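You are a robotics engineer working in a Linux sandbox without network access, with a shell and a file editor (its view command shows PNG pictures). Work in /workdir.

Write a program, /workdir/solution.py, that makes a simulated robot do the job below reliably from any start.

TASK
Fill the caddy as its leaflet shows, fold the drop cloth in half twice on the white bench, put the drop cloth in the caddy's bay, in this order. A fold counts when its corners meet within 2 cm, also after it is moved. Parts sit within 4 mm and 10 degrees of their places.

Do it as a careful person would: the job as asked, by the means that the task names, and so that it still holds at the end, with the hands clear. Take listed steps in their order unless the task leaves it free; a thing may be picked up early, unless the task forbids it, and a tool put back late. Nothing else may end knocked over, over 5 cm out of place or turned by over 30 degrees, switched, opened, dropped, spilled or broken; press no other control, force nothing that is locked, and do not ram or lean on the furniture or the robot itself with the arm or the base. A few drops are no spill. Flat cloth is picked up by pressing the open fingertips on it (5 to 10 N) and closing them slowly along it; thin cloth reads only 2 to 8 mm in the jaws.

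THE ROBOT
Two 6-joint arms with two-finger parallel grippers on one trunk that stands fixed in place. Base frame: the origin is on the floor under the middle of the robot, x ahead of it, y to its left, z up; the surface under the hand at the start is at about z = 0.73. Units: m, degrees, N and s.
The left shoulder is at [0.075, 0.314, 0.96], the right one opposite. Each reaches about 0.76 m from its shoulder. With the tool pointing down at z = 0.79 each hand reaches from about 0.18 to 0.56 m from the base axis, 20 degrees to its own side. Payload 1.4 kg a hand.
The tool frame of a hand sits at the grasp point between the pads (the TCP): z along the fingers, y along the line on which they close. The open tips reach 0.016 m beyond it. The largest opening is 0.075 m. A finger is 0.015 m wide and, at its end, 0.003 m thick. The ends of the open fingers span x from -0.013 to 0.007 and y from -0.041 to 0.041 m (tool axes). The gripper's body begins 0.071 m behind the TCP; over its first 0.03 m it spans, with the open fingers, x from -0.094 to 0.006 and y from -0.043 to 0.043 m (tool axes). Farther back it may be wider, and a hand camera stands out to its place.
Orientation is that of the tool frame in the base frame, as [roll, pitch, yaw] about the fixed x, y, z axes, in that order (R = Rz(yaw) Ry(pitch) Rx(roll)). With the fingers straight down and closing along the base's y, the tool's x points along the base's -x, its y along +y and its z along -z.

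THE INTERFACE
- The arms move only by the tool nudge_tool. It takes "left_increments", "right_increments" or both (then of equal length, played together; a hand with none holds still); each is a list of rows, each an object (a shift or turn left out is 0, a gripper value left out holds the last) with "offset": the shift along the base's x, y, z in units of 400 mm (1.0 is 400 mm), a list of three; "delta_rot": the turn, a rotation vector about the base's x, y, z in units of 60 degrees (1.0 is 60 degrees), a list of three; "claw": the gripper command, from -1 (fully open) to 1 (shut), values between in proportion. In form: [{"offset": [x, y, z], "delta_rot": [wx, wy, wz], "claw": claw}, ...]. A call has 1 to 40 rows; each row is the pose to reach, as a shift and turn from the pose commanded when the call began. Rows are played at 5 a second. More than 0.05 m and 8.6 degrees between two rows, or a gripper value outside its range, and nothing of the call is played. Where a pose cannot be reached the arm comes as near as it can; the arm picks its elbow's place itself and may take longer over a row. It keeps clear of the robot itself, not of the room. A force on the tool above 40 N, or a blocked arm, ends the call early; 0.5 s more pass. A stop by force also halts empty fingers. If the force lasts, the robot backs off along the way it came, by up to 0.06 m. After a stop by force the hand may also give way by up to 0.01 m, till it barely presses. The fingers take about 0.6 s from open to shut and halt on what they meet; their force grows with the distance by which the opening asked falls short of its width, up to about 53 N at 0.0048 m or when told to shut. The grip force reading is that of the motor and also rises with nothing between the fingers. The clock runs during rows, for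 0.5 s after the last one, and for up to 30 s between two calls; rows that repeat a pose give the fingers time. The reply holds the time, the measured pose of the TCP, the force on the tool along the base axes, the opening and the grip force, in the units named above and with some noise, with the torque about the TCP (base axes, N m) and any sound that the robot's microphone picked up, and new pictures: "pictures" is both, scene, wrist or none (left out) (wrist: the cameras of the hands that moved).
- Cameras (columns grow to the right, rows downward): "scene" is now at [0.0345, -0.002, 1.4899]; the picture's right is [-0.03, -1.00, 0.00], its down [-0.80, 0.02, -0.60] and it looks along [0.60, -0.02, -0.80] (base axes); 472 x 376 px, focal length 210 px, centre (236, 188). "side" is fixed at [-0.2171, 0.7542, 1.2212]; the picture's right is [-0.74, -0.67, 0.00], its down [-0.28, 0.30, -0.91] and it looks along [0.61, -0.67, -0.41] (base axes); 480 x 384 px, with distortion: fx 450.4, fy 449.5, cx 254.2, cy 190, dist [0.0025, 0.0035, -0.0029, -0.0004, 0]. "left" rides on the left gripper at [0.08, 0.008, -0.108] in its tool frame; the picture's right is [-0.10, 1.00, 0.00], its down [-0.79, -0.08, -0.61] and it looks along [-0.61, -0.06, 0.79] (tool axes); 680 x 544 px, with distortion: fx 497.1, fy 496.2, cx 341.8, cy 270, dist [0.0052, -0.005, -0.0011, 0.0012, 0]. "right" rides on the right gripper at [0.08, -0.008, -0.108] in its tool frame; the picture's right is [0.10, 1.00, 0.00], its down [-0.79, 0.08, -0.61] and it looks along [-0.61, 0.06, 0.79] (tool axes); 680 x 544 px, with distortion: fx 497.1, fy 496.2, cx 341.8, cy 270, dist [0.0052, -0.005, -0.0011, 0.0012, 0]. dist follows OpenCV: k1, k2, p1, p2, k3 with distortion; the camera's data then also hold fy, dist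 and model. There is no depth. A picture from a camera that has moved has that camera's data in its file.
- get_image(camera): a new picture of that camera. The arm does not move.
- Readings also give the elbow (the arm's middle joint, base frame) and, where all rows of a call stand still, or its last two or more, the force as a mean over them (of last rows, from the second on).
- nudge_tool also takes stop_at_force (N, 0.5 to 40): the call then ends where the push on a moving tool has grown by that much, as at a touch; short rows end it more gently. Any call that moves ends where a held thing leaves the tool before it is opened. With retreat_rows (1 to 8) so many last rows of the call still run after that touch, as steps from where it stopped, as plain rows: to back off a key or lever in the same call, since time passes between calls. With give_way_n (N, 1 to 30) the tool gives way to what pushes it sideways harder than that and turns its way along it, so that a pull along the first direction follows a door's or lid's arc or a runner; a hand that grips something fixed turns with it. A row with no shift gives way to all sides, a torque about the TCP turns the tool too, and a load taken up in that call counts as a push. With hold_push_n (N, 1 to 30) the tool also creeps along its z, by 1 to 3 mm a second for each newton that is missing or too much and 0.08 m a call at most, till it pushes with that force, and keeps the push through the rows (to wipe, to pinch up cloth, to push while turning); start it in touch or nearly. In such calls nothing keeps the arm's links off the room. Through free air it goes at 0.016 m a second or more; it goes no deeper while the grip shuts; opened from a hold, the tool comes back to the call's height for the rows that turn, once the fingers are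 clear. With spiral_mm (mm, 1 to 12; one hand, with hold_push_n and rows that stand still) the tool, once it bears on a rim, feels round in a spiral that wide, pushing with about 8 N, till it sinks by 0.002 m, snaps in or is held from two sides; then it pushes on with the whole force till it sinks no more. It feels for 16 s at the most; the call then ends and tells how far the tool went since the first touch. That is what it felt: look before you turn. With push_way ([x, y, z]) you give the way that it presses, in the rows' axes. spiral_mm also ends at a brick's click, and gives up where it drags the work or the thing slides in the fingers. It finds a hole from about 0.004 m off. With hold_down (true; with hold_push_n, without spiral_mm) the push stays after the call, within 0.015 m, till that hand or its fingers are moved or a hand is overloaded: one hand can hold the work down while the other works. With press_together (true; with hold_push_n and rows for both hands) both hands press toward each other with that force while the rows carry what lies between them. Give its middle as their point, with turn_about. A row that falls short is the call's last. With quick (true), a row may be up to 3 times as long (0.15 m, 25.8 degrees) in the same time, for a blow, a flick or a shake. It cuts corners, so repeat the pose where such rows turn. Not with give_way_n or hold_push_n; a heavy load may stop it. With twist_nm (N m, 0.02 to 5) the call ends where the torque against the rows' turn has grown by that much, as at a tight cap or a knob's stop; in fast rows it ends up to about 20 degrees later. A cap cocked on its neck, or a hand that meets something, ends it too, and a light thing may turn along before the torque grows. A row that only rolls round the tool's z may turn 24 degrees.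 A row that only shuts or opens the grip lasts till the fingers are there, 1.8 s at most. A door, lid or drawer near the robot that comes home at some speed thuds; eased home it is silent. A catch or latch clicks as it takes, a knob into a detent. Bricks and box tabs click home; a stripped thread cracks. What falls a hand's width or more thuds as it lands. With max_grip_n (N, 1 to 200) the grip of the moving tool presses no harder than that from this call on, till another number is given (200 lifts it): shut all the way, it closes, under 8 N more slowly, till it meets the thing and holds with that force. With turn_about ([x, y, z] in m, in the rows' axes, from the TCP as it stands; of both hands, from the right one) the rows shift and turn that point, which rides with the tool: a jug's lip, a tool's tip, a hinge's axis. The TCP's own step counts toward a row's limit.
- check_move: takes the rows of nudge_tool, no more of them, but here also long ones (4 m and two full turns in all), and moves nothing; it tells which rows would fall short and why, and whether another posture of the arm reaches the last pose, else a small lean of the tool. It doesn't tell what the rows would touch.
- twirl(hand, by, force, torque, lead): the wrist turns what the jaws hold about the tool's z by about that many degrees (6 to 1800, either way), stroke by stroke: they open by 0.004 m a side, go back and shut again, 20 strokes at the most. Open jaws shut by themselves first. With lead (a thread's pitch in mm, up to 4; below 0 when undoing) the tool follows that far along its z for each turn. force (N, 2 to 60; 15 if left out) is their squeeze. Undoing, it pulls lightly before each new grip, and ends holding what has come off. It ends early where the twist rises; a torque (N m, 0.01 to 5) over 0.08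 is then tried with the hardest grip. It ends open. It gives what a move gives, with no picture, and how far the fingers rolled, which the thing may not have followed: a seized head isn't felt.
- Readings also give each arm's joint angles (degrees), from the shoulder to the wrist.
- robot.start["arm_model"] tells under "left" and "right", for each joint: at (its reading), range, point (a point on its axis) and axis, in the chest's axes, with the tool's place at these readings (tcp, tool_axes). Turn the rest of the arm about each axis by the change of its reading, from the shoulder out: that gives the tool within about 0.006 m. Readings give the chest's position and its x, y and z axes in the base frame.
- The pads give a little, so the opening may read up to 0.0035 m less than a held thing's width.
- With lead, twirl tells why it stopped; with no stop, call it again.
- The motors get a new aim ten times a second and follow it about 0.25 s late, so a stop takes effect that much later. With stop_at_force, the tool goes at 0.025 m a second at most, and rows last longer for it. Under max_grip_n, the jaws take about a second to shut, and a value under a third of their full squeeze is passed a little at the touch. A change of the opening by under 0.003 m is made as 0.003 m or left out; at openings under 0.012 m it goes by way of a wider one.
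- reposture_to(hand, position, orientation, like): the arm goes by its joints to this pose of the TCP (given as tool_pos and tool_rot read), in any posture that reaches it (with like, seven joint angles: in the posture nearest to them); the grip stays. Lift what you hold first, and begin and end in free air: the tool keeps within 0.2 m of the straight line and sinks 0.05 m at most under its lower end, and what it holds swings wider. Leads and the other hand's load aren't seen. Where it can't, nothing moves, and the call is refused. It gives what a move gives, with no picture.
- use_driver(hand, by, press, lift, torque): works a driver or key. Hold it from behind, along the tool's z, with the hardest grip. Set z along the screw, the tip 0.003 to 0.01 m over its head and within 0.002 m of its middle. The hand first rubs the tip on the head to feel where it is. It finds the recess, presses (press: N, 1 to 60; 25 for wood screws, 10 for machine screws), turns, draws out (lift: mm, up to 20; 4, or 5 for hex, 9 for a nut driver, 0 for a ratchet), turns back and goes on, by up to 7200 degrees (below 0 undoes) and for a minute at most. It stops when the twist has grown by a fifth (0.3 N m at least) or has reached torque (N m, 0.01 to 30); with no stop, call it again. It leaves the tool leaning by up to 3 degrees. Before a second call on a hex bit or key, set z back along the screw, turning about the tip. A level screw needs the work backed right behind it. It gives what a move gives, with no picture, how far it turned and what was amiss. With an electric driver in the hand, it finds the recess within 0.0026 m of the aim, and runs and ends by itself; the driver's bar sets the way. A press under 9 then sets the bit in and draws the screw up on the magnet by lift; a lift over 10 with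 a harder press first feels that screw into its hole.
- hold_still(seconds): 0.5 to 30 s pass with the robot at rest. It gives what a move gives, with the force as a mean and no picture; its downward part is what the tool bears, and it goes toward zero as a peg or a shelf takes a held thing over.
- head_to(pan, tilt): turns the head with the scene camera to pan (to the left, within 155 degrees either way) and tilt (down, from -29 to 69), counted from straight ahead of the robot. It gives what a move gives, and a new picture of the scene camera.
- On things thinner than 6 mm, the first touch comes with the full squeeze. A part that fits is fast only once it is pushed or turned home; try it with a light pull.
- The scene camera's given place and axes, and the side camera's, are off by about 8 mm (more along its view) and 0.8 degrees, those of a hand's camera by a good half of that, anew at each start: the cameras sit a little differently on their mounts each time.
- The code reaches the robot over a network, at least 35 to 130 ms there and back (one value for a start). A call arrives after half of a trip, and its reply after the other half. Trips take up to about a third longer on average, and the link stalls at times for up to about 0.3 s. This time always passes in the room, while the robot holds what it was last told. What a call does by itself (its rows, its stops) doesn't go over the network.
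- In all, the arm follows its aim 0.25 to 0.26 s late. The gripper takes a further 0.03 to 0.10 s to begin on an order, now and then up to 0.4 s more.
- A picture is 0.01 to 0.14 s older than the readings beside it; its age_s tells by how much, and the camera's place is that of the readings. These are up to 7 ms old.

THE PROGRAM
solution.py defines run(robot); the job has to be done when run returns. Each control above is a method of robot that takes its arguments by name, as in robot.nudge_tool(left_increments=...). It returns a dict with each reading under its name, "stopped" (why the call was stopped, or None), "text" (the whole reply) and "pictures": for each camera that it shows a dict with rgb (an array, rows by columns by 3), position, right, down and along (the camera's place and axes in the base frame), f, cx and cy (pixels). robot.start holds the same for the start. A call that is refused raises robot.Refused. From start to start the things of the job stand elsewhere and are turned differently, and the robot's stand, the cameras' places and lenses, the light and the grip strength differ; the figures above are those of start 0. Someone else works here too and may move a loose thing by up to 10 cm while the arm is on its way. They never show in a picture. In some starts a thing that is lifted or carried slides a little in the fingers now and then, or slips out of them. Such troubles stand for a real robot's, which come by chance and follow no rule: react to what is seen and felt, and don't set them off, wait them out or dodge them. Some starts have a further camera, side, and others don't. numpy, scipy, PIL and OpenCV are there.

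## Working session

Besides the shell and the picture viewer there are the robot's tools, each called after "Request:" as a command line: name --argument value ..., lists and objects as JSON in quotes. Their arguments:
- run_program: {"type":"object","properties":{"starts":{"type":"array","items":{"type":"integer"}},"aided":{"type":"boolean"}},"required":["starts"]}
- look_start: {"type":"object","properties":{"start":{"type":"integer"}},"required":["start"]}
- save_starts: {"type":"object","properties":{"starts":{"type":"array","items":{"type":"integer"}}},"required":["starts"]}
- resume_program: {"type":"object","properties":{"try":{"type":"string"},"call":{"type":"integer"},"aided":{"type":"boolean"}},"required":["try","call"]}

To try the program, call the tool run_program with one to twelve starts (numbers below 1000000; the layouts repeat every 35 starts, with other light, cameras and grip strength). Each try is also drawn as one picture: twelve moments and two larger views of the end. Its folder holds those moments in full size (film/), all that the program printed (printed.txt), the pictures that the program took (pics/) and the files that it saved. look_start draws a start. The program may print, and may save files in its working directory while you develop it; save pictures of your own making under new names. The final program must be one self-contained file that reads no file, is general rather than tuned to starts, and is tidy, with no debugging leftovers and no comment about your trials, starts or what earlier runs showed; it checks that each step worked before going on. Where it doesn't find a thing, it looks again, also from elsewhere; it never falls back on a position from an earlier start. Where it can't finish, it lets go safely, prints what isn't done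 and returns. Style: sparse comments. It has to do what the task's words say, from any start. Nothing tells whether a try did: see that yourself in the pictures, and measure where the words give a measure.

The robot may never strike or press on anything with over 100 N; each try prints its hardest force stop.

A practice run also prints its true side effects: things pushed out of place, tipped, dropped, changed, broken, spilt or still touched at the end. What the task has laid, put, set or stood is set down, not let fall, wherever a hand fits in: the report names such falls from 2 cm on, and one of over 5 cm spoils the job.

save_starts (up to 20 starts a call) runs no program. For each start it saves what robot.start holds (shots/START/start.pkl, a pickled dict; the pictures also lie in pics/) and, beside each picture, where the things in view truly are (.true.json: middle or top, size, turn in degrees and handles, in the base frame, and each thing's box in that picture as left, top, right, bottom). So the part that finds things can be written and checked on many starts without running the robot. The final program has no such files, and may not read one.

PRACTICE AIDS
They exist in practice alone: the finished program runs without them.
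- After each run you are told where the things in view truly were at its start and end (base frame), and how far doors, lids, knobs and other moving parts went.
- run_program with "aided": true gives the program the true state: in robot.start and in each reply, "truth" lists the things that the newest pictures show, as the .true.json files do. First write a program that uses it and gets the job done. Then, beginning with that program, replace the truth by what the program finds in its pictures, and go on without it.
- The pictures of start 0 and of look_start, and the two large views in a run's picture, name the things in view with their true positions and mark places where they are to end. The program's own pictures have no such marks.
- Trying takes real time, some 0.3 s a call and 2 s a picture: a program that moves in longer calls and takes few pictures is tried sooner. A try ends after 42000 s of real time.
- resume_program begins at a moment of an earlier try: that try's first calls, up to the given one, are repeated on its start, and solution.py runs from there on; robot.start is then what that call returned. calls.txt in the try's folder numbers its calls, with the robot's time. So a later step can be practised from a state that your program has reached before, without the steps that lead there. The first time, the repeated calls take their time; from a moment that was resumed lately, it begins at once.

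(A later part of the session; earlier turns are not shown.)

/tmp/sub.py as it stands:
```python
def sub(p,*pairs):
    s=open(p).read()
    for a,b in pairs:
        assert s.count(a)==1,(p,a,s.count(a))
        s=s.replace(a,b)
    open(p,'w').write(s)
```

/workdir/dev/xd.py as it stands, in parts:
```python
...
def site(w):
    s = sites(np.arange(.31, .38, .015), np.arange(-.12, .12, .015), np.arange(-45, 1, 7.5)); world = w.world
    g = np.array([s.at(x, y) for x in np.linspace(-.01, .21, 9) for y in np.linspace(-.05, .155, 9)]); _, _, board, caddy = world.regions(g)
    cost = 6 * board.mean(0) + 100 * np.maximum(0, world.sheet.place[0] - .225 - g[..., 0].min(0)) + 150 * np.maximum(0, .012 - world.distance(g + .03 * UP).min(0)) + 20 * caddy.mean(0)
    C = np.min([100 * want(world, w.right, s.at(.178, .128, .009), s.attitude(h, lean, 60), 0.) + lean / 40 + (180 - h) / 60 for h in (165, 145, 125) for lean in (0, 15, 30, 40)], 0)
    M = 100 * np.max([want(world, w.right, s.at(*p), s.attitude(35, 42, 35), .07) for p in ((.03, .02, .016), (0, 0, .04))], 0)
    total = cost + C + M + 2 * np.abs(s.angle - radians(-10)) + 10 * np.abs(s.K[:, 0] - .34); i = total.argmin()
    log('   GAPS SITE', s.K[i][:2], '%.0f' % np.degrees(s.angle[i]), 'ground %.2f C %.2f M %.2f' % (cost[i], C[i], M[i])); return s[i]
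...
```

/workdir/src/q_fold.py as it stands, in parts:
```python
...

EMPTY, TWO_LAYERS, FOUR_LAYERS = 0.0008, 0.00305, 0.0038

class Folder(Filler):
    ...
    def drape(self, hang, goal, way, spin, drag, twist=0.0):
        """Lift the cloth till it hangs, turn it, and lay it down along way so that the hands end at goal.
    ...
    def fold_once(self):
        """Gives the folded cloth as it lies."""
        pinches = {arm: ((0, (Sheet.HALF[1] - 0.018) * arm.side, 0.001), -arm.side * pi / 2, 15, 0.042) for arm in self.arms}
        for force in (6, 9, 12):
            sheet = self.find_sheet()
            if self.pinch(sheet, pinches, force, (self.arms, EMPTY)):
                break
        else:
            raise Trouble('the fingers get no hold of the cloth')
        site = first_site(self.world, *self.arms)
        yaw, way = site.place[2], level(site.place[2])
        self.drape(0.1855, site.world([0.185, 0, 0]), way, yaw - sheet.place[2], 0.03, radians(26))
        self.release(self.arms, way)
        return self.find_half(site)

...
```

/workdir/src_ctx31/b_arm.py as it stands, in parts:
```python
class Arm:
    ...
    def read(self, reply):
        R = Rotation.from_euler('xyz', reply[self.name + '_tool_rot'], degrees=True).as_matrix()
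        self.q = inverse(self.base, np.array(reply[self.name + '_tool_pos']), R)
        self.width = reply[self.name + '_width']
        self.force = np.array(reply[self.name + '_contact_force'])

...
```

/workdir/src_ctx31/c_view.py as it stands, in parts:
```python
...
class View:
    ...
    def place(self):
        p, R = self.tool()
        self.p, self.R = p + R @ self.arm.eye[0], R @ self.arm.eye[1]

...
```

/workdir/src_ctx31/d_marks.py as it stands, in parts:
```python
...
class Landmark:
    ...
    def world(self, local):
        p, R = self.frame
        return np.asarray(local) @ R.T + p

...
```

```bash
cd /workdir && cat src/p_cloth.py
```

```text
# ------------------------------------------------------ hands for the cloth

TIP = np.array([0.001, 0, 0.0145])


def attitude(heading, lean, towards=None):
    """A hand's heading, and the level vector by which its fingers lean."""
    heading = np.asarray(heading)
    return np.concatenate([heading[..., None], lean * level(heading if towards is None else towards)[..., :2]], -1)


def attitude_of(R):
    lean = np.arccos(-R[2, 2]) * unit(R[:2, 2])
    return np.r_[bearing(-turn([-lean[1], lean[0], 0]) @ R[:, 0]), lean]


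def tip_pose(tips, attitudes):
    """Tool poses whose fingertips rest on these points."""
    heading, x, y = np.moveaxis(attitudes, -1, 0)
    R = turn(np.stack([y, -x, 0 * x], -1)) @ hand_frame(heading, 0)
    return tips - R @ TIP + UP * 0.0055 * np.abs(R[..., 2, :1]), R


def unwound(arm, point, heading):
    """The heading, within half a turn of the arm's direction to the point."""
    outward = bearing(point - arm.base)
    return outward + wrap(heading - outward)


def present(arm):
    """Where the fingertips are, and the hand's attitude."""
    p, R = arm.pose()
    heading, *lean = attitude_of(R)
    return p + R @ TIP, np.r_[unwound(arm, p, heading), lean]


def shortfalls(world, arm, pose, width, pressing=False):
    """By how much the joints' play and the room round hand and wrist fall short of what is wanted, in metres."""
    q, spheres = arm.joints(*pose), hand_spheres(width)
    spheres = spheres[spheres[:, 2] < -0.01]
    centres, radii = arm_spheres(arm.chain(q), width)
    return [*(0.1 * (0.16 - margins(q))).T, pressing * 0.05 * (-0.85 - q[:, 2]),
            0.016 - trunk_clearance(arm, spheres, *pose), 0.018 - world.clearance(spheres, *pose),
            0.012 - (world.distance(centres[:, WRIST_SPHERES]) - radii[WRIST_SPHERES]).min(-1)]


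def fit_attitudes(world, tips, wishes, weights, width, pressing=False, yaw=0.0):
    """Hand poses along the ways of the fingertips, with attitudes as near to the wishes as reach and room allow.

    The weights are for heading, lean along yaw and lean across it. Also gives the worst shortfall.
    """
    arms, wish = list(tips), np.array(list(wishes.values()))

    def judge(x):
        changes = (x - 10).reshape(wish.shape)
        poses = {arm: tip_pose(np.array(tips[arm]), attitudes) for arm, attitudes in zip(arms, wish + changes)}
        lacks = [lack for arm in arms for lack in shortfalls(world, arm, poses[arm], width, pressing)]
        postures = {arm: arm.q for arm in world.arms if arm.opening == 0} | {arm: arm.joints(*poses[arm]) for arm in arms}
        if len(postures) > 1:
            lacks.append(0.025 - arms_gap(postures, width))
        return changes, poses, np.maximum(lacks, 0)

    def residuals(x):
        changes, poses, lacks = judge(x)
        slopes = [30 * pressing * R[:, 2, 1] for _, R in poses.values()]
        bends = 2 * np.diff(changes, axis=1, prepend=changes[:, :1])
        return np.vstack([150 * lacks, *slopes, *(changes @ about(EAST, yaw) * weights).mT, *bends.mT]).T.ravel()

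    # The unknowns are kept away from zero because the solver's steps are relative.
    x, count = np.full(wish.size, 10.0), wish.shape[1]
    near = np.eye(count) + np.eye(count, k=-1)
    pattern = np.tile(np.kron(near, np.ones((len(residuals(x)) // count, 3))), len(arms))
    fits = []
    for nudges in np.random.default_rng(0).uniform(-0.1, 0.1, (5, len(arms), 1, 3)) * np.arange(5)[:, None, None, None]:
        fits.append(least_squares(residuals, x + np.repeat(nudges, count, 1).ravel(), jac_sparsity=pattern,
                                  bounds=(8.9, 11.1), diff_step=1e-3, max_nfev=40, ftol=1e-3))
        changes, poses, lacks = judge(min(fits, key=lambda fit: fit.cost).x)
        if lacks.max() < 0.004:
            break
    log('   GAPS %.3f' % lacks.max(), np.unravel_index(lacks.argmax(), lacks.shape) if lacks.max() > .004 else '', ' | '.join(' '.join('%d/%d' % (np.degrees(d[0]), np.degrees(norm(d[1:]))) for d in (c[-1:] if count < 5 else c[[3, 6, 9, -1]])) for c in changes))  #D
    return poses, lacks.max()


class Sites:
    """Many places on the bench, to be rated as places for the cloth."""

    def __init__(self, world, xs, ys, yaws):
        self.world = world
        self.x, self.y, self.yaw = (a.ravel() for a in np.meshgrid(xs, ys, radians(yaws)))

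    def at(self, along, across, height=0):
        return np.c_[self.x, self.y, 0 * self.x + BENCH + height] + along * level(self.yaw) + across * level(self.yaw + pi / 2)

    def clutter(self, along, across, front=0.225):
        """How much there is in the way of cloth that lies between these bounds."""
        ground = np.array([self.at(x, y) for x in np.linspace(*along, 9) for y in np.linspace(*across, 9)])
        _, _, board, caddy = self.world.regions(ground)
        return (6 * board.mean(0) + 20 * caddy.mean(0) + 150 * np.maximum(0, 0.012 - self.world.distance(ground + 0.03 * UP).min(0))
                + 100 * np.maximum(0, self.world.sheet.place[0] - front - ground[..., 0].min(0)))

    def strain(self, arm, spot, heading, lean, towards, width, twists=(0,), leans=(0,)):
        """How much a hand lacks of reach and room; at a price it may twist, and lean outwards. Angles in degrees."""
        tips, costs = self.at(*spot), []
        wish = attitude(self.yaw + radians(heading), radians(lean), self.yaw + radians(towards))
        for twist, more in product(twists, leans):
            pose = tip_pose(tips, wish + attitude(0 * self.yaw + radians(twist), radians(more), bearing(tips - arm.base)))
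            costs.append(100 * np.maximum(np.max(shortfalls(self.world, arm, pose, width, spot[2] < 0.005), 0), 0) + (abs(twist) + more) / 30)
        return np.min(costs, 0)

    def off_board(self, along, across):
        """By how much a rectangle's sides come too near to the board."""
        sides = self.world.board.local(np.array([self.at(x, y) for x in np.linspace(*along, 9) for y in across]))
        return np.maximum(0, 0.01 - box_distance(sides, (-0.075, -0.145, -1), (0.075, 0.145, 1)).min(0))

    def best(self, cost):
        i = cost.argmin()
        log('   GAPS SITE %.3f %.3f %.0f cost %.2f' % (self.x[i], self.y[i], np.degrees(self.yaw[i]), cost[i]))  #D
        return self.x[i], self.y[i], self.yaw[i]


def first_site(world, left, right):
    """Where the cloth is to lie after the first fold: aslant between caddy and board, handy for both arms."""
    sites = Sites(world, np.arange(0.3, 0.43, 0.015), np.arange(0, 0.2, 0.01), np.arange(-75, -44, 5))
    sides, give = (-0.15, 0.15), ((0, 15, 30), (0, 15, 30, 45))
    cost = 2 * sites.clutter((-0.03, 0.2), sides, 0.265) + 200 * sites.off_board((0, 0.2), sides) + 60 * sites.off_board((-0.04, 0), sides)
    cost += sites.strain(left, (-0.035, 0.129, 0.18), -90, 20, -40, 0, *give) + sites.strain(left, (0.185, 0.129, 0.009), -90, 10, -90, 0, *give)
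    cost += sites.strain(right, (-0.035, -0.129, 0.18), 90, 23, 140, 0) + sites.strain(right, (0.185, -0.129, 0.009), 90, 20, 120, 0)
    cost += sites.strain(left, (0.017, 0, 0.002), 0, 27, 0, 0.04) + sites.strain(right, (0.178, 0, 0.003), 180, 20, 180, 0.04, (0, -15))
    return Half(sites.best(cost + np.abs(sites.yaw - radians(-50)) + 5 * np.abs(sites.x - 0.345)))


def second_site(world, right):
    """Where the cloth is to lie after the second fold, so that the right hand gets at its crease and its corners."""
    sites = Sites(world, np.arange(0.31, 0.38, 0.015), np.arange(-0.105, 0.12, 0.015), np.arange(-45, 1, 7.5))
    cost = sites.clutter((-0.01, 0.21), (-0.05, 0.155))
    cost += np.min([sites.strain(right, (0.168, 0.128, 0.009), heading, lean, 60, 0) + lean / 40 + (180 - heading) / 60
                    for heading in (165, 145, 125) for lean in (0, 15, 30, 40)], 0)
    cost += np.maximum(sites.strain(right, (0.03, 0.02, 0.016), 35, 42, 35, 0.07), sites.strain(right, (0, 0, 0.04), 35, 42, 35, 0.07))
    return Quarter(sites.best(cost + 2 * np.abs(sites.yaw - radians(-10)) + 10 * np.abs(sites.x - 0.34) + 10 * np.maximum(0, -0.05 - sites.y)))
```

```bash
cd /workdir && cat > /tmp/e1.py <<'E'
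exec(open('/tmp/sub.py').read())
sub('src/q_fold.py',
("0.0008, 0.00305, 0.0038","0.0008, 0.00268, 0.0038"),
("""        self.drape(0.1855, site.world([0.185, 0, 0]), way, yaw - sheet.place[2], 0.03, radians(26))
""","""        twist = radians(np.interp(site.place[0], (0.32, 0.375), (26, 18)))
        self.drape(0.1855, site.world([0.185, 0, 0]), way, yaw - sheet.place[2], 0.03, twist)
"""))
E
python /tmp/e1.py; cat src/i_fill.py; ls runs/043_start29 runs/043_start29/film; tail -25 runs/043_start29/log.txt | cut -c1-260
```

```text
# --------------------------------------------------------- filling the caddy

LIFT = np.eye(6)[1]
PROBES = np.array([(0, 0), (0, 0), (0, 0), (-1, 0), (1, 0), (0, 1), (0, -1)]) * 0.0013


class Filler(Worker):
    """Brings pots and brushes to the caddy."""

    def glance(self, arm):
        return Tints(self.picture(arm), self.world)

    def clear_of_others(self, picture, part):
        """The picture with what stands before the part masked."""
        eye = picture.view.p
        return picture.without(other for other in self.world.parts.values()
                               if other.name != part.name and norm((other.middle - eye)[:2]) < norm((part.middle - eye)[:2]))

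    def recheck(self, part, pictures):
        return find_near(part, [self.clear_of_others(picture, part) for picture in pictures])

    def notice(self, name, pictures, centre, reach, least=SURE):
        """Look for the part round centre and remember where it is. Gives how sure that is."""
        if not pictures:
            return 0
        parts = self.world.parts
        found = [self.recheck(parts[name], pictures)] if name in parts else []
        if found and norm(found[0].middle - parts[name].middle) < 0.005:
            found[0].score *= 1.4
        if not found or found[0].score < 1.5 * SURE:
            found += [part for part in find_part(name, pictures, self.world, centre, reach) if not found or part.score > 1.3 * found[0].score]
        others = [other for other in parts.values() if other.name != name]
        found = [part for part in found if all(other.distance(part.middle) > 0.01 * (not other.is_pot) for other in others)]
        best = max(found, key=lambda part: part.score, default=None)
        log('   notice', name, best and f'{best.middle} {best.axis.round(2)} {best.score:.2f} {best.rival:.2f}')  #D
        if best is None or best.score < least:
            return 0
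        parts[name] = best.levelled()
        return best.score

    def look_at(self, spot, distance, pitch, arm=None, swing=0):
        """Pictures of a spot on the bench: one, or none if the arm finds no place for it."""
        arm = arm or (self.left if spot[1] > 0 else self.right)
        pose = self.viewpoint(arm, spot, distance, swing, pitch, lowest=0.85)
        with suppress(Trouble):
            if pose:
                self.travel({arm: pose}, openings={arm: OPEN}, rest=1, pictures='wrist')
                return [self.glance(arm)]
        return []

    def search(self, name):
        """Look for a part from above, first where it was last seen and then all over the bench, till it is clearly seen."""
        world = self.world
        x = world.sheet.place[0]
        last = world.parts[name].middle if name in world.parts else np.array([x - 0.2, world.board.place[1], BENCH])
        spots = [np.array([x + dx, y, BENCH]) for dx in (-0.19, 0, 0.15) for y in (-0.55, -0.35, -0.15, 0.05, 0.25, 0.45)]
        best = 0, None
        for spot in [last] + sorted(spots, key=lambda spot: norm(spot - last)):
            score = self.notice(name, self.look_at(spot, 0.32, 0), spot, 0.2, SURE / 2)
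            if 0 < score < 1.5 * SURE:
                spot = world.parts[name].middle
                score = self.notice(name, self.look_at(spot, 0.2, 15), spot, 0.05)
            if score >= 1.5 * SURE:
                return
            best = max(best, (score, world.parts.pop(name, None)), key=lambda option: option[0])
        if not best[0]:
            raise Trouble(f'{Part(name, last)} was not found')
        world.parts[name] = best[1]

    def roomy_opening(self, part, p, R):
        """The widest opening with which the fingers get to and from a grasp."""
        points = np.linspace(p, stand_off(p, R)[0], 4)
        for gap in (0.011, 0.009, 0.007, 0.005):
            if self.world.clearance(hand_spheres(2 * (part.radius + gap)), points, R, (part.name,)).min() > 0.004:
                break
        return 2 * (part.radius + gap)

    def confirm(self, arm, part):
        """Look at the part and its neighbours from close by. Gives the part, or None if it is somewhere else."""
        world, pictures, pose, opening = self.world, [self.glance(arm)], arm.pose(), arm.opening
        if not self.notice(part.name, pictures, part.middle, 0.12, 1.4 * SURE):
            self.search(part.name)
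            if norm(world.parts[part.name].middle - part.middle) > 0.006:
                return None
            self.travel({arm: pose}, openings={arm: opening})
        for other in list(world.parts.values()):
            if other.name != part.name and other.name not in world.done and other.distance(part.middle) < 0.07:
                other = self.recheck(other, pictures)
                if other.score > 2 * SURE:
                    world.parts[other.name] = other.levelled()
        seen = world.parts[part.name]
        return seen if norm(seen.middle - part.middle) < 0.015 and seen.axis @ part.axis > 0.97 else None

    def take(self, arm, held):
        """Pick the part up. Gives how it lies in the hand, or None if it has to be planned anew."""
        world, part = self.world, self.world.parts[held.name]
        spin = SPINS[comfort(world, arm, [held], part, 0.006).argmax()]
        p, R = arm.attempt = holding(held, part, spin)
        self.travel({arm: stand_off(p, R)}, openings={arm: self.roomy_opening(part, p, R)}, rest=1, pictures='wrist')
        note(self, 'hover', arm)  #D
        part = self.confirm(arm, part)
        if part is None:
            return None
        p, R = holding(held, part, spin)
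        halfway, opening = (p + stand_off(p, R)[0]) / 2, self.roomy_opening(part, p, R)
        if world.clearance(hand_spheres(opening), np.array([p, halfway]), R, (part.name,)).min() < -0.002:
            return None
        arrived = self.move({arm: arm.line([(halfway, R), (p, R)])}, 0.3, {arm: opening})
        if arrived and norm(arm.pose()[0] - p) > 0.003:
            arrived = self.reach({arm: (p, R)}, 0.003, 2, 0.2)
        log('   grasp miss', (1000 * (p - arm.pose()[0]) @ R).round(1), arrived)  #D
        if norm(arm.pose()[0] - p) > 0.005 + 0.003 * arrived:
            self.move({arm: arm.line([stand_off(p, R)])}, 0.3)
            raise Blocked(f'the {arm.name} hand did not get to {part}')
        self.grip({arm: 0}, max_grip_n=28 if part.is_pot else 36)
        note(self, 'gripped', arm)  #D
        p, R = arm.pose()
        if abs(arm.width - 2 * part.radius + 0.0015) > 0.004:
            self.let_go(arm, part)
            raise Trouble(f'the fingers missed {part}')
        guess = part.seen_from(p, R)
        guess.foot[1] = guess.axis[1] = guess.sunk = 0
        self.move({arm: arm.line([lifted(p, R, part.sunk)])}, 0.25, rest=1, pictures='wrist')
        note(self, 'lifted', arm)  #D
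        return self.inspect(arm, guess, 1.1)[0]

    def inspect(self, arm, held, trust=1.4):
        """How the part lies in the hand now, and the picture that shows it."""
        if arm.width < 1.4 * held.radius:
            raise Dropped
        picture = self.glance(arm)
        seen, score = find_held(held, self.clear_of_others(picture, held.moved(*arm.pose())), trust)
        log('   held', (1000 * seen.foot).round(1), '%.1f' % np.degrees(pitch_of(seen)), 'moved', (1000 * (seen.foot - held.foot)).round(1), '%.2f' % score)  #D
        return seen if score > 0.12 else held, picture.view

    def let_go(self, arm, part):
        self.ease(arm)
        p, R = arm.pose()
        self.grip({arm: self.roomy_opening(part, p, R)}, 3)
        log('   opening moved', (1000 * (arm.pose()[0] - p)).round(1))  #D
        self.move({arm: arm.line([stand_off(p, R)])}, 0.3, rest=1, pictures='wrist')
        note(self, 'left', arm)  #D

    def poise(self, arm, held, p, R, height):
        """Go to where the shoulder alone would lower the hand by that height to the pose."""
        lever = norm((p + R @ held.foot - arm.base)[:2]) - SHOULDER[0]
        pose = arm.pose(arm.joints(p, R) - LIFT * height / lever)
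        if not self.move({arm: arm.line([pose])}, 0.25, rest=1, pictures='wrist') and norm(arm.pose()[0] - pose[0]) > 0.006:
            raise Blocked(f'the {arm.name} hand was stopped on its way down')

    def set_down(self, arm, held, target, spin):
        """Lower the part by the shoulder until that lags behind, and let go."""
        self.travel({arm: holding(held, target, spin, 0.03)}, held, rest=1, pictures='wrist')
        note(self, 'above', arm)  #D
        held = self.inspect(arm, held)[0]
        p, R = holding(held, target, spin)
        self.poise(arm, held, p, R, 0.015)
        for _ in range(6):
            before, was = arm.q[1], arm.pose()[0][2] - p[2]
            step = np.clip(was - 0.004, 0, 0.008) / -arm.jacobian(target.foot)[2, 1] + 0.016
            self.inch(arm, step * LIFT, free=False)
            log('   down', (1000 * (arm.pose()[0] - p)).round(1), 'short %.2f' % np.degrees(before + step - arm.q[1]), np.degrees(held.moved(*arm.pose()).axis[:2]).round(1))  #D
            height = arm.pose()[0][2] - p[2]
            if height < -0.015 or was - 0.0015 < height < 0.004 or before + step - arm.q[1] > 0.008 + 0.008 * (height > 0.008):
                break
        if height > 0.016:
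            self.move({arm: arm.line([(p + 0.04 * UP, R)])}, 0.25)
            raise Blocked(f'something is in the way of {held}')
        part = self.world.parts[held.name] = held.moved(*arm.pose()).levelled()
        self.let_go(arm, part)
        self.notice(held.name, [self.glance(arm)], part.middle, 0.1)

    def enter(self, arm, held, seat, spin):
        """Bring the part's foot into its hole: the wrist aims, the shoulder lowers. Gives the grip and seat, or None."""
        first, bias, misses, aimings = held, np.zeros(3), 0, 0
        self.poise(arm, held, *holding(held, seat, spin, DEPTH), 0.007)
        while misses < len(PROBES):
            held, view = self.inspect(arm, held)
            if held.axis @ first.axis < 0.95 or norm(held.middle - first.middle) > 0.015:
                break
            part = held.moved(*arm.pose())
            seat = find_seat(part, view, self.world) or seat
            ahead = unit((part.foot - view.p) * [1, 1, 0])
            wanted = seat.along(DEPTH - 0.0007) + PROBES[misses] @ [ahead, np.cross(UP, ahead)]
            J, steps = arm.jacobian(part.foot), np.zeros(6)
            steps[[1, 3, 4]] = np.linalg.solve(J[:, [1, 3, 4]], wanted - part.foot - bias)
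            tilt = norm(np.cross(held.moved(*arm.pose(arm.q + steps)).axis, UP))
            height, lever = -steps[1] * J[2, 1], -J[2, 1]
            errors = np.abs(steps) * norm(J, axis=0) * (1 - LIFT)
            log('   aim h %.1f' % (1000 * height), 'wrist', (1000 * steps * norm(J, axis=0))[3:5].round(1), 'tilt %.1f' % np.degrees(tilt), 'lag', np.degrees(arm.lag[[1, 3, 4]]).round(2).tolist())  #D
            aimings += 1
            if aimings > 9:
                misses, aimings = misses + 1, 0
            elif height < 0.0015:
                self.inch(arm, (height - 0.006) / lever * LIFT, free=False, pictures='wrist')
            elif tilt > 0.045 + 0.005 * aimings or errors.max() > 0.012:
                self.poise(arm, held, *holding(held, seat, spin, DEPTH), 0.007)
            elif errors.max() > 0.0006 + 0.0001 * aimings or height > 0.014:
                steps[1] = (height > 0.012) * (height - 0.007) / lever
                self.inch(arm, steps * (errors > 0.0005) + steps * LIFT, pictures='wrist')
            else:
                self.inch(arm, (steps[1] + 0.016 + 0.001 / lever) * LIFT, free=False, pictures='wrist')
                view, part = self.picture(arm), held.moved(*arm.pose())
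                seat, foot = find_seat(part, view, self.world) or seat, part.foot
                off = foot + bias - seat.along(DEPTH)
                log('TRY', held.name, misses, aimings, 'r %.2f' % lever, 'aimed', (1000 * steps * norm(J, axis=0))[3:5].round(1), 'at', (1000 * np.array([off @ ahead, off @ np.cross(UP, ahead), off[2]])).round(1), 'IN' if off[2] < -0.0022 else 'OUT', 'lag2 %.2f' % np.degrees(arm.aim[1] - arm.q[1] - arm.lag[1].sum()))  #D
                if off[2] < -0.0022 and self.push_home(arm, held, seat, spin):
                    return held, seat
                if abs(off[2]) < 0.004:
                    bias -= 0.6 * (foot - view.p) * (off[2] + 0.0005) / (foot - view.p)[2]
                misses, aimings = misses + 1, 0
                self.inch(arm, (min(off[2], 0) - 0.006) / lever * LIFT, free=False, pictures='wrist')
        return None

    def push_home(self, arm, held, seat, spin):
        """Lower the part to the bottom of its hole; False if it sticks, and then it is drawn out again."""
        p, R = holding(held, seat, spin)
        for lift, most in ((0.008, 0.016), (-0.003, 0.011), (-0.007, 0.006)):
            self.move({arm: arm.line([(p + lift * UP, R)])}, 0.15, free=False)
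            left = held.moved(*arm.pose()).foot[2] - seat.foot[2]
            log('   push', '%.1f' % (1000 * left), (1000 * (arm.pose()[0] - p)).round(1))  #D
            if left > most or norm((arm.pose()[0] - p)[:2]) > 0.006:
                self.move({arm: arm.line([(p + (DEPTH + 0.004) * UP, R)])}, 0.2, free=False)
                return False
            if left < 0.003:
                break
        return True

    def insert(self, arm, held, spin):
        """Seat the part. Gives how it lies in the hand if that has to be planned anew."""
        world, name = self.world, held.name
        planned = world.seat(name)
        self.travel({arm: holding(held, planned, spin, DEPTH + 0.03)}, held, rest=1, pictures='wrist')
        note(self, 'over', arm)  #D
        seen, view = self.inspect(arm, held)
        seat = find_seat(seen.moved(*arm.pose()), view, world)
        log('   seat', seat and (1000 * (seat.foot - planned.foot)).round(1))  #D
        if seat is None:
            self.refind_caddy(view)
            raise Trouble(f'the hole for {held} cannot be seen')
        if norm(seat.foot - planned.foot) > 0.02 or seen.axis @ held.axis < 0.98:
            return seen
        result = self.enter(arm, seen, seat, spin)
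        if result is None:
            raise Trouble(f'{held} does not go into its hole')
        world.parts[name] = result[1]
        self.let_go(arm, result[1])
        return None

    def check_seated(self, arm, name):
        """Look at the part in the caddy, from other sides if it is hidden."""
        world = self.world
        others = (picture for swing in (0, 45, -45) for picture in self.look_at(world.seat(name).middle, 0.2, 10, arm, swing))
        for picture in chain([self.glance(arm)], others):
            seat = find_seat(world.seat(name), picture.view, world) or world.seat(name)
            part = self.recheck(seat, [picture])
            log('SEATED', name, (1000 * (part.middle - seat.middle)).round(1), part.axis, '%.2f' % part.score, 't %.0f' % self.reply['time'])  #D
            if part.score > 0.1 and norm(np.cross(part.middle - seat.middle, unit(seat.middle - picture.view.p))) < 0.0035 and part.axis[2] > 0.99:
                world.parts[name] = seat
                world.done.add(name)
                return
            if part.score > 2 * SURE:
                world.parts[name] = part
                return
        self.search(name)

    def refind_caddy(self, *views):
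        """Where the caddy stands now: roughly by the head camera, and closely by these pictures of a hand."""
        world = self.world
        caddy = follow_landmark(world.caddy, self.look_round(-35, 55), radians(np.arange(-42, 43, 6)))
        fitted, share = fit_landmark(caddy, views, 0.03) if views else (caddy, 0)
        log('   caddy', (1000 * (fitted.place - world.caddy.place)).round(), '%.2f' % share)  #D
        world.caddy.place = (fitted if share > 0.45 else caddy).place
        world.parts.update({name: world.seat(name) for name in world.done})

    def rise(self, arm):
        p, R = arm.pose()
        with suppress(Trouble):
            self.move({arm: arm.line([arm.raised(p, R, p[2] + 0.025)])}, 0.3, free=False)

    def deliver(self, arm, held, target):
        """Put the held part on the target, or else on the next best place. Gives where it went."""
        world, source = self.world, self.world.parts[held.name]
        for attempt in range(8):
            move = attempt < 4 and move_to(world, arm, [(held, 1)], world.seat(held.name) if target.sunk else target)
            move = move or best_move(world, source, {arm: [(held, 1)]}, range(attempt >= 4, 4))
            if move is None:
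                break
            arm.attempt = holding(held, move.target, move.spin)
            with arm.wary():
                held = self.insert(arm, held, move.spin) if move.target.sunk else self.set_down(arm, held, move.target, move.spin)
            if held is None:
                return move.target
            self.rise(arm)
        raise Trouble(f'there is no place for {held}')

    def advance(self, name):
        """Bring the part one move nearer to its seat. False if no hand gets at it."""
        world = self.world
        if name not in world.parts:
            self.search(name)
        move, held = plan_move(world, world.parts[name]), None
        if move is None:
            log('NOPLAN', name)  #D
            self.search(name)
            move = plan_move(world, world.parts[name])
        if move is None:
            return False
        log('MOVE', name, move.arm.name, 'pitch %.0f' % np.degrees(pitch_of(move.held)), 'worth %.3f' % move.worth, move.target.foot, 't %.0f' % self.reply['time'])  #D
        try:
            with move.arm.wary():
                held = self.take(move.arm, move.held)
            if held and self.deliver(move.arm, held, move.target).sunk:
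                self.check_seated(move.arm, name)
        except Dropped:
            log('DROPPED', name)  #D
            self.grip({move.arm: OPEN})
            world.parts[name] = Part(name, at_height(move.arm.pose()[0], BENCH))
            self.search(name)
        return True

    def find_pots(self, views):
        pictures = [Tints(view, self.world) for view in views]
        for name in sorted(PAINTS, key='white'.__eq__):
            self.notice(name, pictures, self.world.board.frame[0], 0.28, SURE / 2)

    def fill(self):
        world = self.world
        for name in [name for name in PAINTS if name not in world.parts]:
            with suppress(Trouble):
                self.search(name)
        farthest_first = sorted(range(3), key=lambda i: -norm(world.seat(i).foot - self.right.base))
        for group in (list(PAINTS), farthest_first):
            for leeway, name in product((0, 0.001, 0.002, 0.004), group):
                world.leeway = leeway
                for arm in self.arms:
                    arm.take_heart()
                try:
                    for _ in range(9):
                        if name in world.done or not self.advance(name):
                            break
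                except Trouble:
                    log(traceback.format_exc())  #D
                    if min(arm.opening for arm in self.arms) == 0:
                        raise
            world.leeway = 0
            missing = [str(Part(name, UP)) for name in group if name not in world.done]
            if missing:
                raise Trouble(f'not in the caddy: {", ".join(missing)}')
        self.refind_caddy(*(picture.view for picture in self.look_at(world.caddy.frame[0], 0.36, 10, self.right)))
runs/043_start29:
calls.pkl
calls.txt
filled.pkl
film
film.png
log.txt
pics
printed.txt
solution.py
state.pkl

runs/043_start29/film:
00_0s.png
01_43s.png
02_85s.png
03_123s.png
04_174s.png
05_243s.png
06_304s.png
07_434s.png
08_610s.png
09_759s.png
10_842s.png
11_968s.png
   >> 408 t860 carried 3 w [3.6,3.3] 29 [[11,10,-2],[-12,-6,6],[-4,-7,-2],[4,3,-3]] z 14
   STATE 8 [158, 3, 8, 32, 7, -34, -1, -2]
   STATE 12 [158, -5, 5, 37, 44, -23, -11, -5]
   >> 412 t871 carried 12 w [3.6,3.3] 14 [[0,6,-3],[-5,3,3],[2,-7,1],[4,-3,-2]] z 1
   GAPS sidle 0.036 back 0.00
   follow Caddy [ 10. -10.   0.] 0.58 0.58
   caddy [0. 0. 0.] 0.00
   >> 420 t889 bench  w [36.3,24.4] 14 [[-1,7,-3],[-6,2,3],[3,-6,1],[4,-3,-2]] z 1
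   >> 426 t897 again  w [4.0,24.4] 11 [[0,6,-3],[-5,2,3],[0,-4,1],[4,-3,-2]] z 1
   GAPS 0.000  0/0
   GAPS sidle 0.087 back 0.00
   >> 429 t902 located Quarter [ 0.3496 -0.0428 -0.1261] share 0.85 [[9.7,4.8],[5.2,0.2],[11.0,-5.1],[14.8,-3.6]] 11
   GAPS 0.000  0/0 | 1/4
   GAPS sidle 0.084 back 0.00
   >> 437 t924 corners 0 w [3.6,4.6] 21 [[31,10,-7],[26,-8,-16],[32,-8,-13],[34,-5,-5]]
   GAPS sidle 0.058 back 0.00
   GAPS 0.001  0/16 -1/36 -4/24 -5/26
   GAPS 0.001  -3/13 -2/1 -2/4 -4/18
   GAPS cost 0.54
   >> 444 t942 carried 3 w [23.8,4.6] 17 [[-2,9,-3],[4,-3,7],[-1,-5,1],[-1,0,-5]] z 297
   >> 447 t953 carried 11 w [23.8,4.6] 22 [[0,2,-11],[0,6,11],[1,-3,7],[-2,-4,-6]] z 19
   >> 450 t961 BAY 16 [[-62,66,20],[-60,78,29],[-67,76,31],[-67,71,27]]
   GAPS 0.000  0/0
   >> 452 t965 located Quarter [ 0.3113 -0.3554 -0.1218] share 0.69 [[15.8,5.9],[3.2,9.4],[5.1,2.5],[9.3,1.1]] 16
real 1924 sim 968
```

```bash
cd /workdir && cat src/h_grasp.py; grep -v "GAPS 0.00" runs/043_start21/log.txt | cut -c1-200 | head -90
```

```text
# -------------------------------------------------------------------- grasps

SPINS = radians(np.arange(0, 360, 10))


def grips(part):
    """Ways to hold the part, each as the part in the tool frame."""
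    ways = []
    for pitch in np.arange(-60, 61, 5) if part.upright else np.arange(-180, 180, 7.5):
        axis = hand_frame(0, radians(pitch)).T @ UP
        spots = ((0.036, 0.002), (0.039, 0.006)) if part.is_pot else ((0.046, 0.003), (0.055, 0.003), (0.066, 0.003))
        if not part.upright:
            spots = ((0.022, 0.003), (0.022, 0.009), (0.034, 0.006)) if part.is_pot else ((0.05, 0.009), (0.066, 0.009))
        ways += [Part(part.name, depth * UP - height * axis, axis) for height, depth in spots]
    return ways


def pitch_of(held):
    return np.arctan2(-held.axis[0], -held.axis[2])


def holding(held, target, spins, lift=0):
    """Tool poses that put the held part on the target, or above it, turned about its axis."""
    side = NORTH if abs(target.axis[2]) > 0.7 else UP
    R = frame_along(target.axis, side) @ about(UP, spins) @ frame_along(held.axis, NORTH).T
    return target.foot - R @ held.foot + lift * UP, R


def stand_off(p, R):
    """From where the open hand looks at a part and goes to grasp it."""
    return p + R @ [0.01, 0, -0.055], R


def lifted(p, R, sunk):
    """Where the hand takes a part first: straight out of a hole, and out from under the trunk."""
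    return p + (0.022 + sunk) * UP + (not sunk) * 0.045 * np.maximum(-R[..., :1, 2], 0) * EAST, R


def comfort(world, arm, helds, target, gap):
    """For each grip and spin how well the arm can work at the target; negative if it cannot."""
    p, R = (np.array(a) for a in zip(*(holding(held, target, SPINS) for held in helds)))
    away = stand_off(p, R)[0]
    stations = np.array([p, lifted(p, R, target.sunk)[0], away, (p + away) / 2])
    q = arm.joints(stations, R)
    stretch = 1 / np.maximum(sin(np.minimum(q[..., 2].min(0) + 1.33, pi / 2)), 0.1)
    room = np.minimum(0.1 * (margins(q).min((0, -1)) - 0.04), 0.012)
    room[(R[..., 2, 2] > -0.45) | (np.abs(bearing(p - arm.base)) > 1.9) | (stretch > 2.6)] = -1
    spheres, astray = hand_spheres(2 * (target.radius + gap)), ramp(-arm.side * target.foot[1], 0.1, 0.35)
    for at in stations:
        ok = room > 0
        room[ok] = np.minimum(room[ok], world.clearance(spheres, at[ok], R[ok], (target.name,)) - 0.002 - 0.008 * astray)
    for at in [*stations, *(at + rise * UP for at in stations[1:3] for rise in (0.04, 0.08))]:
        ok = room > 0
        room[ok] = np.minimum(room[ok], trunk_clearance(arm, spheres, at[ok], R[ok]) - 0.004)
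    if not target.upright:
        # Low over the cloth, the hand would drag it along.
        ok = room > 0
        points = placed(spheres, p[ok], R[ok])
        heights = points[..., 2] - spheres[:, 3] + 0.12 * np.minimum(spheres[:, 2], 0) - target.middle[2] + target.radius
        room[ok] = np.minimum(room[ok], np.where(world.regions(points)[1], heights, 1).min(-1) + world.leeway)
    askew = np.abs(wrap(bearing(np.cross(R[..., 1], UP)) - bearing(p - arm.base)))
    worth = room + 0.032 - 0.006 * (1 + R[..., 2, 2]) - 0.002 * askew - 0.008 * stretch - 0.016 * astray
    for at, axes in arm.failures:
        worth -= 0.02 * ((norm(p - at, axis=-1) < 0.025) & (norm(R - axes, axis=(-1, -2)) < 0.5))
    return np.where(room > 0, np.maximum(worth, 0.001), -1)


def resting_places(world, part, wish, count, axis=UP):
    """Free and flat places near the wished one, off the cloth if that can be."""
    spots = at_height(wish, 0) + grid(0.26, 0.0125)
    around = world.floor(spots[:, None] + (part.radius + 0.015 if axis[2] else part.length / 2 + 0.01) * level(np.arange(8) * pi / 4))
    spots[:, 2] = np.nan_to_num(around[:, 0], nan=BENCH)
    free = world.distance(spots + 0.055 * UP, (part.name,))
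    _, cloth, _, caddy = world.regions(spots)
    usable = (np.ptp(around, axis=1) < 0.0005) & (np.abs(world.sheet.local(spots)[:, 0] + 0.035) < 0.135) & ~caddy & (free > 0.035)
    cost = norm((spots - wish)[:, :2], axis=1) - 2 * np.minimum(free, 0.055) + cloth * (0.15 if part.is_pot else 0.3)
    cost[~usable] = np.inf
    for _ in range(count):
        if cost.min() < np.inf:
            spot = spots[cost.argmin()]
            cost[norm(spots - spot, axis=1) < 0.04] = np.inf
            yield Part(part.name, spot if axis[2] else spot + part.radius * UP - axis * part.length / 2, axis)


class Move(NamedTuple):
    worth: float
    arm: Arm
    held: Part
    target: Part
    spin: float


def outlook(world, arm, held, p, R):
    """How well the hand camera sees the held part's foot and the other holes from poses at a seat; 0 to 1."""
    eye, axes = arm.eye
    holes = np.array([world.seat(name).along(DEPTH) for name in Caddy.HOLES])
    x, y, z = np.moveaxis(((holes - p[:, None] - 0.025 * UP) @ R - eye) @ axes, -1, 0)
    shown = (np.abs(x) < 0.6 * z) & (y > -0.47 * z) & (y < 0.5 * np.abs(x) - 0.13 * z) & (np.abs(x) > 0.012)
    sight = np.linspace(eye, held.foot, 16) @ R.mT + p[:, None] + 0.025 * UP
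    free = np.min([world.parts[name].distance(sight).min(-1) for name in world.done] + [np.ones(len(p))], 0)
    _, y, z = (held.foot - eye) @ axes
    return ramp(y / z, -0.48, -0.33) * ramp(shown.sum(-1), -3, 3) * ramp(pitch_of(held), 0, 0.2).clip(0.5) * ramp(free, -0.01, 0.005)


def move_to(world, arm, ways, target):
    """The best way to put a part on the target, or None; ways holds grips and how good each is to take."""
    moves = []
    for (held, take), puts in zip(ways, comfort(world, arm, [held for held, _ in ways], target, 0.004 if target.sunk else 0.007)
                                  if ways else ()):
        if puts.max() > 0:
            worths = (take + puts + 2 * np.minimum(take, puts)) / 4 - 0.005 * ramp(pitch_of(held), 0.4, 0.1)
            if target.sunk:
                worths -= 0.012 * (1 - outlook(world, arm, held, *holding(held, target, SPINS)))
            moves.append(Move(worths.max(), arm, held, target, SPINS[worths.argmax()]))
    return max(moves, key=lambda move: move.worth, default=None)


def best_move(world, part, picks, stages=range(4)):
    """Where a part had best go next: its seat, between the arms, upright near one arm, or lying another way."""
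    places = {1: lambda arm: resting_places(world, part, np.array([0.33, 0, 0]), 14),
              2: lambda arm: resting_places(world, part, arm.base + 0.3 * level(-0.6 * arm.side), 6),
              3: lambda arm: (place for way in (0, 0.8, -0.8, 1.6, 2.4) for place in resting_places(
                  world, part, arm.base + 0.35 * level(-0.7 * arm.side), 3, level(way * arm.side)))}
    options = []
    for stage in stages:
        for arm, ways in picks.items():
            if not stage:
                move = move_to(world, arm, [way for way in ways if abs(pitch_of(way[0]) - 0.35) < 0.55 + 0.15 * (len(ways) == 1)],
                               world.seat(part.name))
                options += [move._replace(worth=move.worth - 0.012 * (arm.side > 0))] if move else []
                continue
            for target in places[stage](arm) if ways else ():
                if norm(target.middle - part.middle) > 0.04 or target.axis @ part.axis < 0.8 or len(ways) == 1:
                    move = move_to(world, arm, ways, target)
                    then = move and (move if stage == 2 else plan_move(world, target, range(stage)))
                    if then:
                        options.append(move._replace(worth=min(move.worth, then.worth) - 0.006))
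                        if move.worth > 0.024:
                            break
        best = max(options, key=lambda move: move.worth, default=None)
        if best and (stage or best.worth > 0.026):
            break
    return best


def plan_move(world, part, stages=range(4)):
    helds = grips(part)
    picks = {arm: [way for way in zip(helds, comfort(world, arm, helds, part, 0.006).max(1)) if way[1] > 0] for arm in world.arms}
    return best_move(world, part, picks, stages)
low views 4
   notice red [0.6908 0.3455 0.7449] [ 1.   -0.01 -0.  ] 0.20 0.14
   notice yellow [0.2649 0.4238 0.7527] [0.   0.02 1.  ] 0.26 0.24
   notice green [0.6951 0.3124 0.7461] [ 1.    0.03 -0.  ] 0.17 0.13
   notice blue [0.4557 0.4892 0.752 ] [-0.  0.  1.] 0.27 0.22
   notice black [0.2292 0.2028 0.7518] [ 0.05 -0.01  1.  ] 0.05 0.05
   notice white [0.4565 0.2251 0.7472] [ 0.03 -1.    0.01] 0.29 0.19
state state after call 16
left tilt [-0.0009  0.0004 -0.    ] shift [ 0.0124 -0.     -0.0035] offsets [ 0.1792  1.046  -0.6061  3.9101 -0.5932 -0.642 ]
right tilt [ 0.0034  0.0013 -0.    ] shift [-0.0023 -0.0049  0.0061] offsets [-0.4172  1.4422  1.0503 -1.4825  1.2705  1.3581]
   notice black [0.2661 0.2825 0.7521] [0.01 0.02 1.  ] 0.32 0.31
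NOPLAN red
   notice red [0.6801 0.3409 0.7566] [ 1.   -0.08 -0.  ] 0.19 0.14
   notice red [0.6806 0.3423 0.7577] [-1.    0.07 -0.01] 0.23 0.16
   notice red None
   notice red [0.6909 0.3481 0.7454] [ 1. -0. -0.] 0.35 0.25
MOVE yellow left pitch 25 worth 0.025 [ 0.33   -0.1375  0.73  ] t 94
22 hover left p [0.2574 0.3894 0.8232] pitch 25.5 F [4.8 1.2 0.2] w 0.0520 g 0.1 stop None
   notice yellow [0.2677 0.4265 0.7544] [0.   0.01 1.  ] 0.59 0.24
   grasp miss [ 0.9 -0.8 -0.3] True
25 gripped left p [0.2667 0.4254 0.7771] pitch 25.1 F [-2.1 -0.4  1.1] w 0.0286 g 29.7 stop None
26 lifted left p [0.2668 0.4223 0.7996] pitch 25.2 F [ 0.4  1.  -3.8] w 0.0286 g 29.0 stop None
   held scores [0.09, 0.33, 0.18]
   held [19.5 -0.1 41.8] 25.8 moved [ 1.7 -0.1  0.7] 0.33
27 above left p [ 0.3247 -0.1407  0.8059] pitch 25.9 F [-0.1  1.4  2.2] w 0.0286 g 29.8 stop None
   held scores [0.33, 0.33, 0.19]
   held [19.5  0.  41.7] 25.7 moved [ 0.   0.2 -0.1] 0.33
   down [ 0.8 -1.  -0.2] short 0.03 [-0.2 -0.1]
   down [ 0.3 -1.1 -0.8] short 0.89 [-0.2 -0.1]
   opening moved [ 0.8 -1.5  0.7]
33 left left p [ 0.3132 -0.1089  0.8119] pitch 24.8 F [ 3.3 -6.6 -2.7] w 0.0516 g 0.1 stop None
   notice yellow [ 0.3316 -0.1389  0.7527] [ 0.   -0.01  1.  ] 0.61 0.26
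MOVE yellow right pitch 25 worth 0.031 [ 0.5243 -0.2109  0.736 ] t 120
35 hover right p [ 0.303  -0.1558  0.8238] pitch 25.7 F [ 4.1  1.4 -1.1] w 0.0520 g 0.0 stop None
   notice yellow [ 0.3271 -0.1418  0.7536] [0.01 0.   1.  ] 0.39 0.23
   grasp miss [-0.4  1.1 -1. ] True
38 gripped right p [ 0.3271 -0.1432  0.7755] pitch 25.1 F [-1.5 -1.   1.4] w 0.0287 g 29.8 stop None
39 lifted right p [ 0.3262 -0.1441  0.7977] pitch 25.1 F [ 0.2  0.9 -3.4] w 0.0287 g 28.8 stop None
   held scores [0.31, 0.31, 0.17]
   held [19.3 -0.2 39.2] 25.8 moved [ 1.4 -0.2 -0.9] 0.31
40 over right p [ 0.5245 -0.2096  0.8269] pitch 25.6 F [-6.7 -0.4  0.1] w 0.0287 g 29.1 stop None
   held scores [0.29, 0.29, 0.16]
   held [19.3 -0.2 39.1] 25.8 moved [ 0.   0.  -0.1] 0.29
   seat [-1.4 -1.4  0.3]
   held scores [0.29, 0.29, 0.17]
   held [19.4 -0.1 39. ] 25.9 moved [ 0.1  0.1 -0.1] 0.29
   aim h 10.0 wrist [ 0.2 -0.4] tilt 0.5 lag [[0.03, 1.1], [-0.2, 0.78], [0.05, 0.49]]
TRY yellow 0 1 r 0.46 aimed [ 0.2 -0.4] at [ 0.5  0.  -6.1] IN lag2 0.24
   push 7.0 [-0.  -0.6  7. ]
   push -1.1 [ 0.9 -0.2 -1.1]
   opening moved [ 0.1 -0.  -0. ]
47 left right p [ 0.492  -0.2239  0.8212] pitch 25.9 F [ 6.3  1.8 -1.7] w 0.0478 g 0.1 stop None
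SEATED yellow [ 2.2  0.3 -1.7] [0.0053 0.0017 1.    ] 0.25 t 152
NOPLAN green
   notice green [0.6953 0.3114 0.747 ] [ 1.    0.03 -0.  ] 0.54 0.27
MOVE blue left pitch 30 worth 0.020 [ 0.33   -0.1375  0.73  ] t 156
49 hover left p [0.4238 0.4714 0.8167] pitch 30.5 F [ 4.9  1.1 -1.9] w 0.0517 g 0.2 stop None
   notice blue [0.4576 0.4918 0.7539] [0.01 0.   1.  ] 0.64 0.25
   grasp miss [ 1.  -0.3 -0.4] True
52 gripped left p [0.4582 0.4922 0.7768] pitch 30.5 F [-3.2 -2.   1.9] w 0.0290 g 24.2 stop None
53 lifted left p [0.4602 0.493  0.8008] pitch 30.9 F [ 1.   0.7 -3. ] w 0.0290 g 24.1 stop None
   held scores [0.09, 0.34, 0.19]
   held [25.1  0.  38.9] 31.2 moved [1.7 0.  0.6] 0.34
55 above left p [ 0.3264 -0.1395  0.8038] pitch 30.5 F [-0.3 -0.2  3. ] w 0.0290 g 24.0 stop None
   held scores [0.33, 0.33, 0.18]
   held [25.   0.2 39. ] 31.0 moved [-0.1  0.2  0. ] 0.33
   down [0.7 0.8 1. ] short 0.14 [-0.  0.]
   down [-0.3  1.1 -0.9] short 0.71 [ 0.1 -0.2]
   opening moved [ 1.3 -0.9  0.4]
61 left left p [ 0.3115 -0.1059  0.8171] pitch 31.0 F [ 3.5 -5.2 -1.5] w 0.0515 g 0.0 stop None
   notice blue [ 0.3308 -0.1367  0.7526] [ 0.01 -0.01  1.  ] 0.68 0.27
MOVE blue right pitch 35 worth 0.026 [ 0.5856 -0.1757  0.736 ] t 185
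63 hover right p [ 0.3049 -0.1714  0.8155] pitch 35.2 F [ 4.6  0.8 -1.3] w 0.0517 g 0.1 stop None
   notice blue [ 0.3259 -0.1395  0.7547] [0.01 0.   1.  ] 0.50 0.26
   grasp miss [ 1.9 -0.6 -1.9] True
65 gripped right p [ 0.3274 -0.1379  0.7773] pitch 35.5 F [-1.8 -3.1  2.1] w 0.0290 g 24.4 stop None
66 lifted right p [ 0.3256 -0.1388  0.7956] pitch 34.6 F [ 0.1 -0.5 -5.2] w 0.0290 g 24.0 stop None
   held scores [0.32, 0.32, 0.17]
   held [28.9  0.3 34.3] 35.9 moved [ 1.2  0.3 -0.7] 0.32
67 over right p [ 0.5904 -0.1766  0.8315] pitch 35.9 F [-8.8 -1.5  0.1] w 0.0290 g 24.2 stop None
   held scores [0.36, 0.36, 0.18]
   held [28.9  0.2 34.3] 35.9 moved [ 0.1 -0.1 -0.1] 0.36
   seat [ 3.4  0.6 -1.3]
   held scores [0.32, 0.32, 0.16]
   held [28.9  0.3 34.3] 35.8 moved [-0.   0.1  0. ] 0.32
   aim h 12.0 wrist [1.2 1.2] tilt 1.5 lag [[-0.14, 1.21], [-0.42, 0.85], [-0.18, 0.63]]
   held scores [0.32, 0.32, 0.18]
   held [29.   0.2 34.2] 35.9 moved [ 0.1 -0.1 -0.2] 0.32
   aim h 10.8 wrist [ 0.8 -0.4] tilt 1.6 lag [[-0.01, 1.25], [-0.35, 0.9], [-0.25, 0.58]]
TRY blue 0 2 r 0.53 aimed [ 0.8 -0.4] at [-1.5 -0.  -7. ] IN lag2 0.39
```

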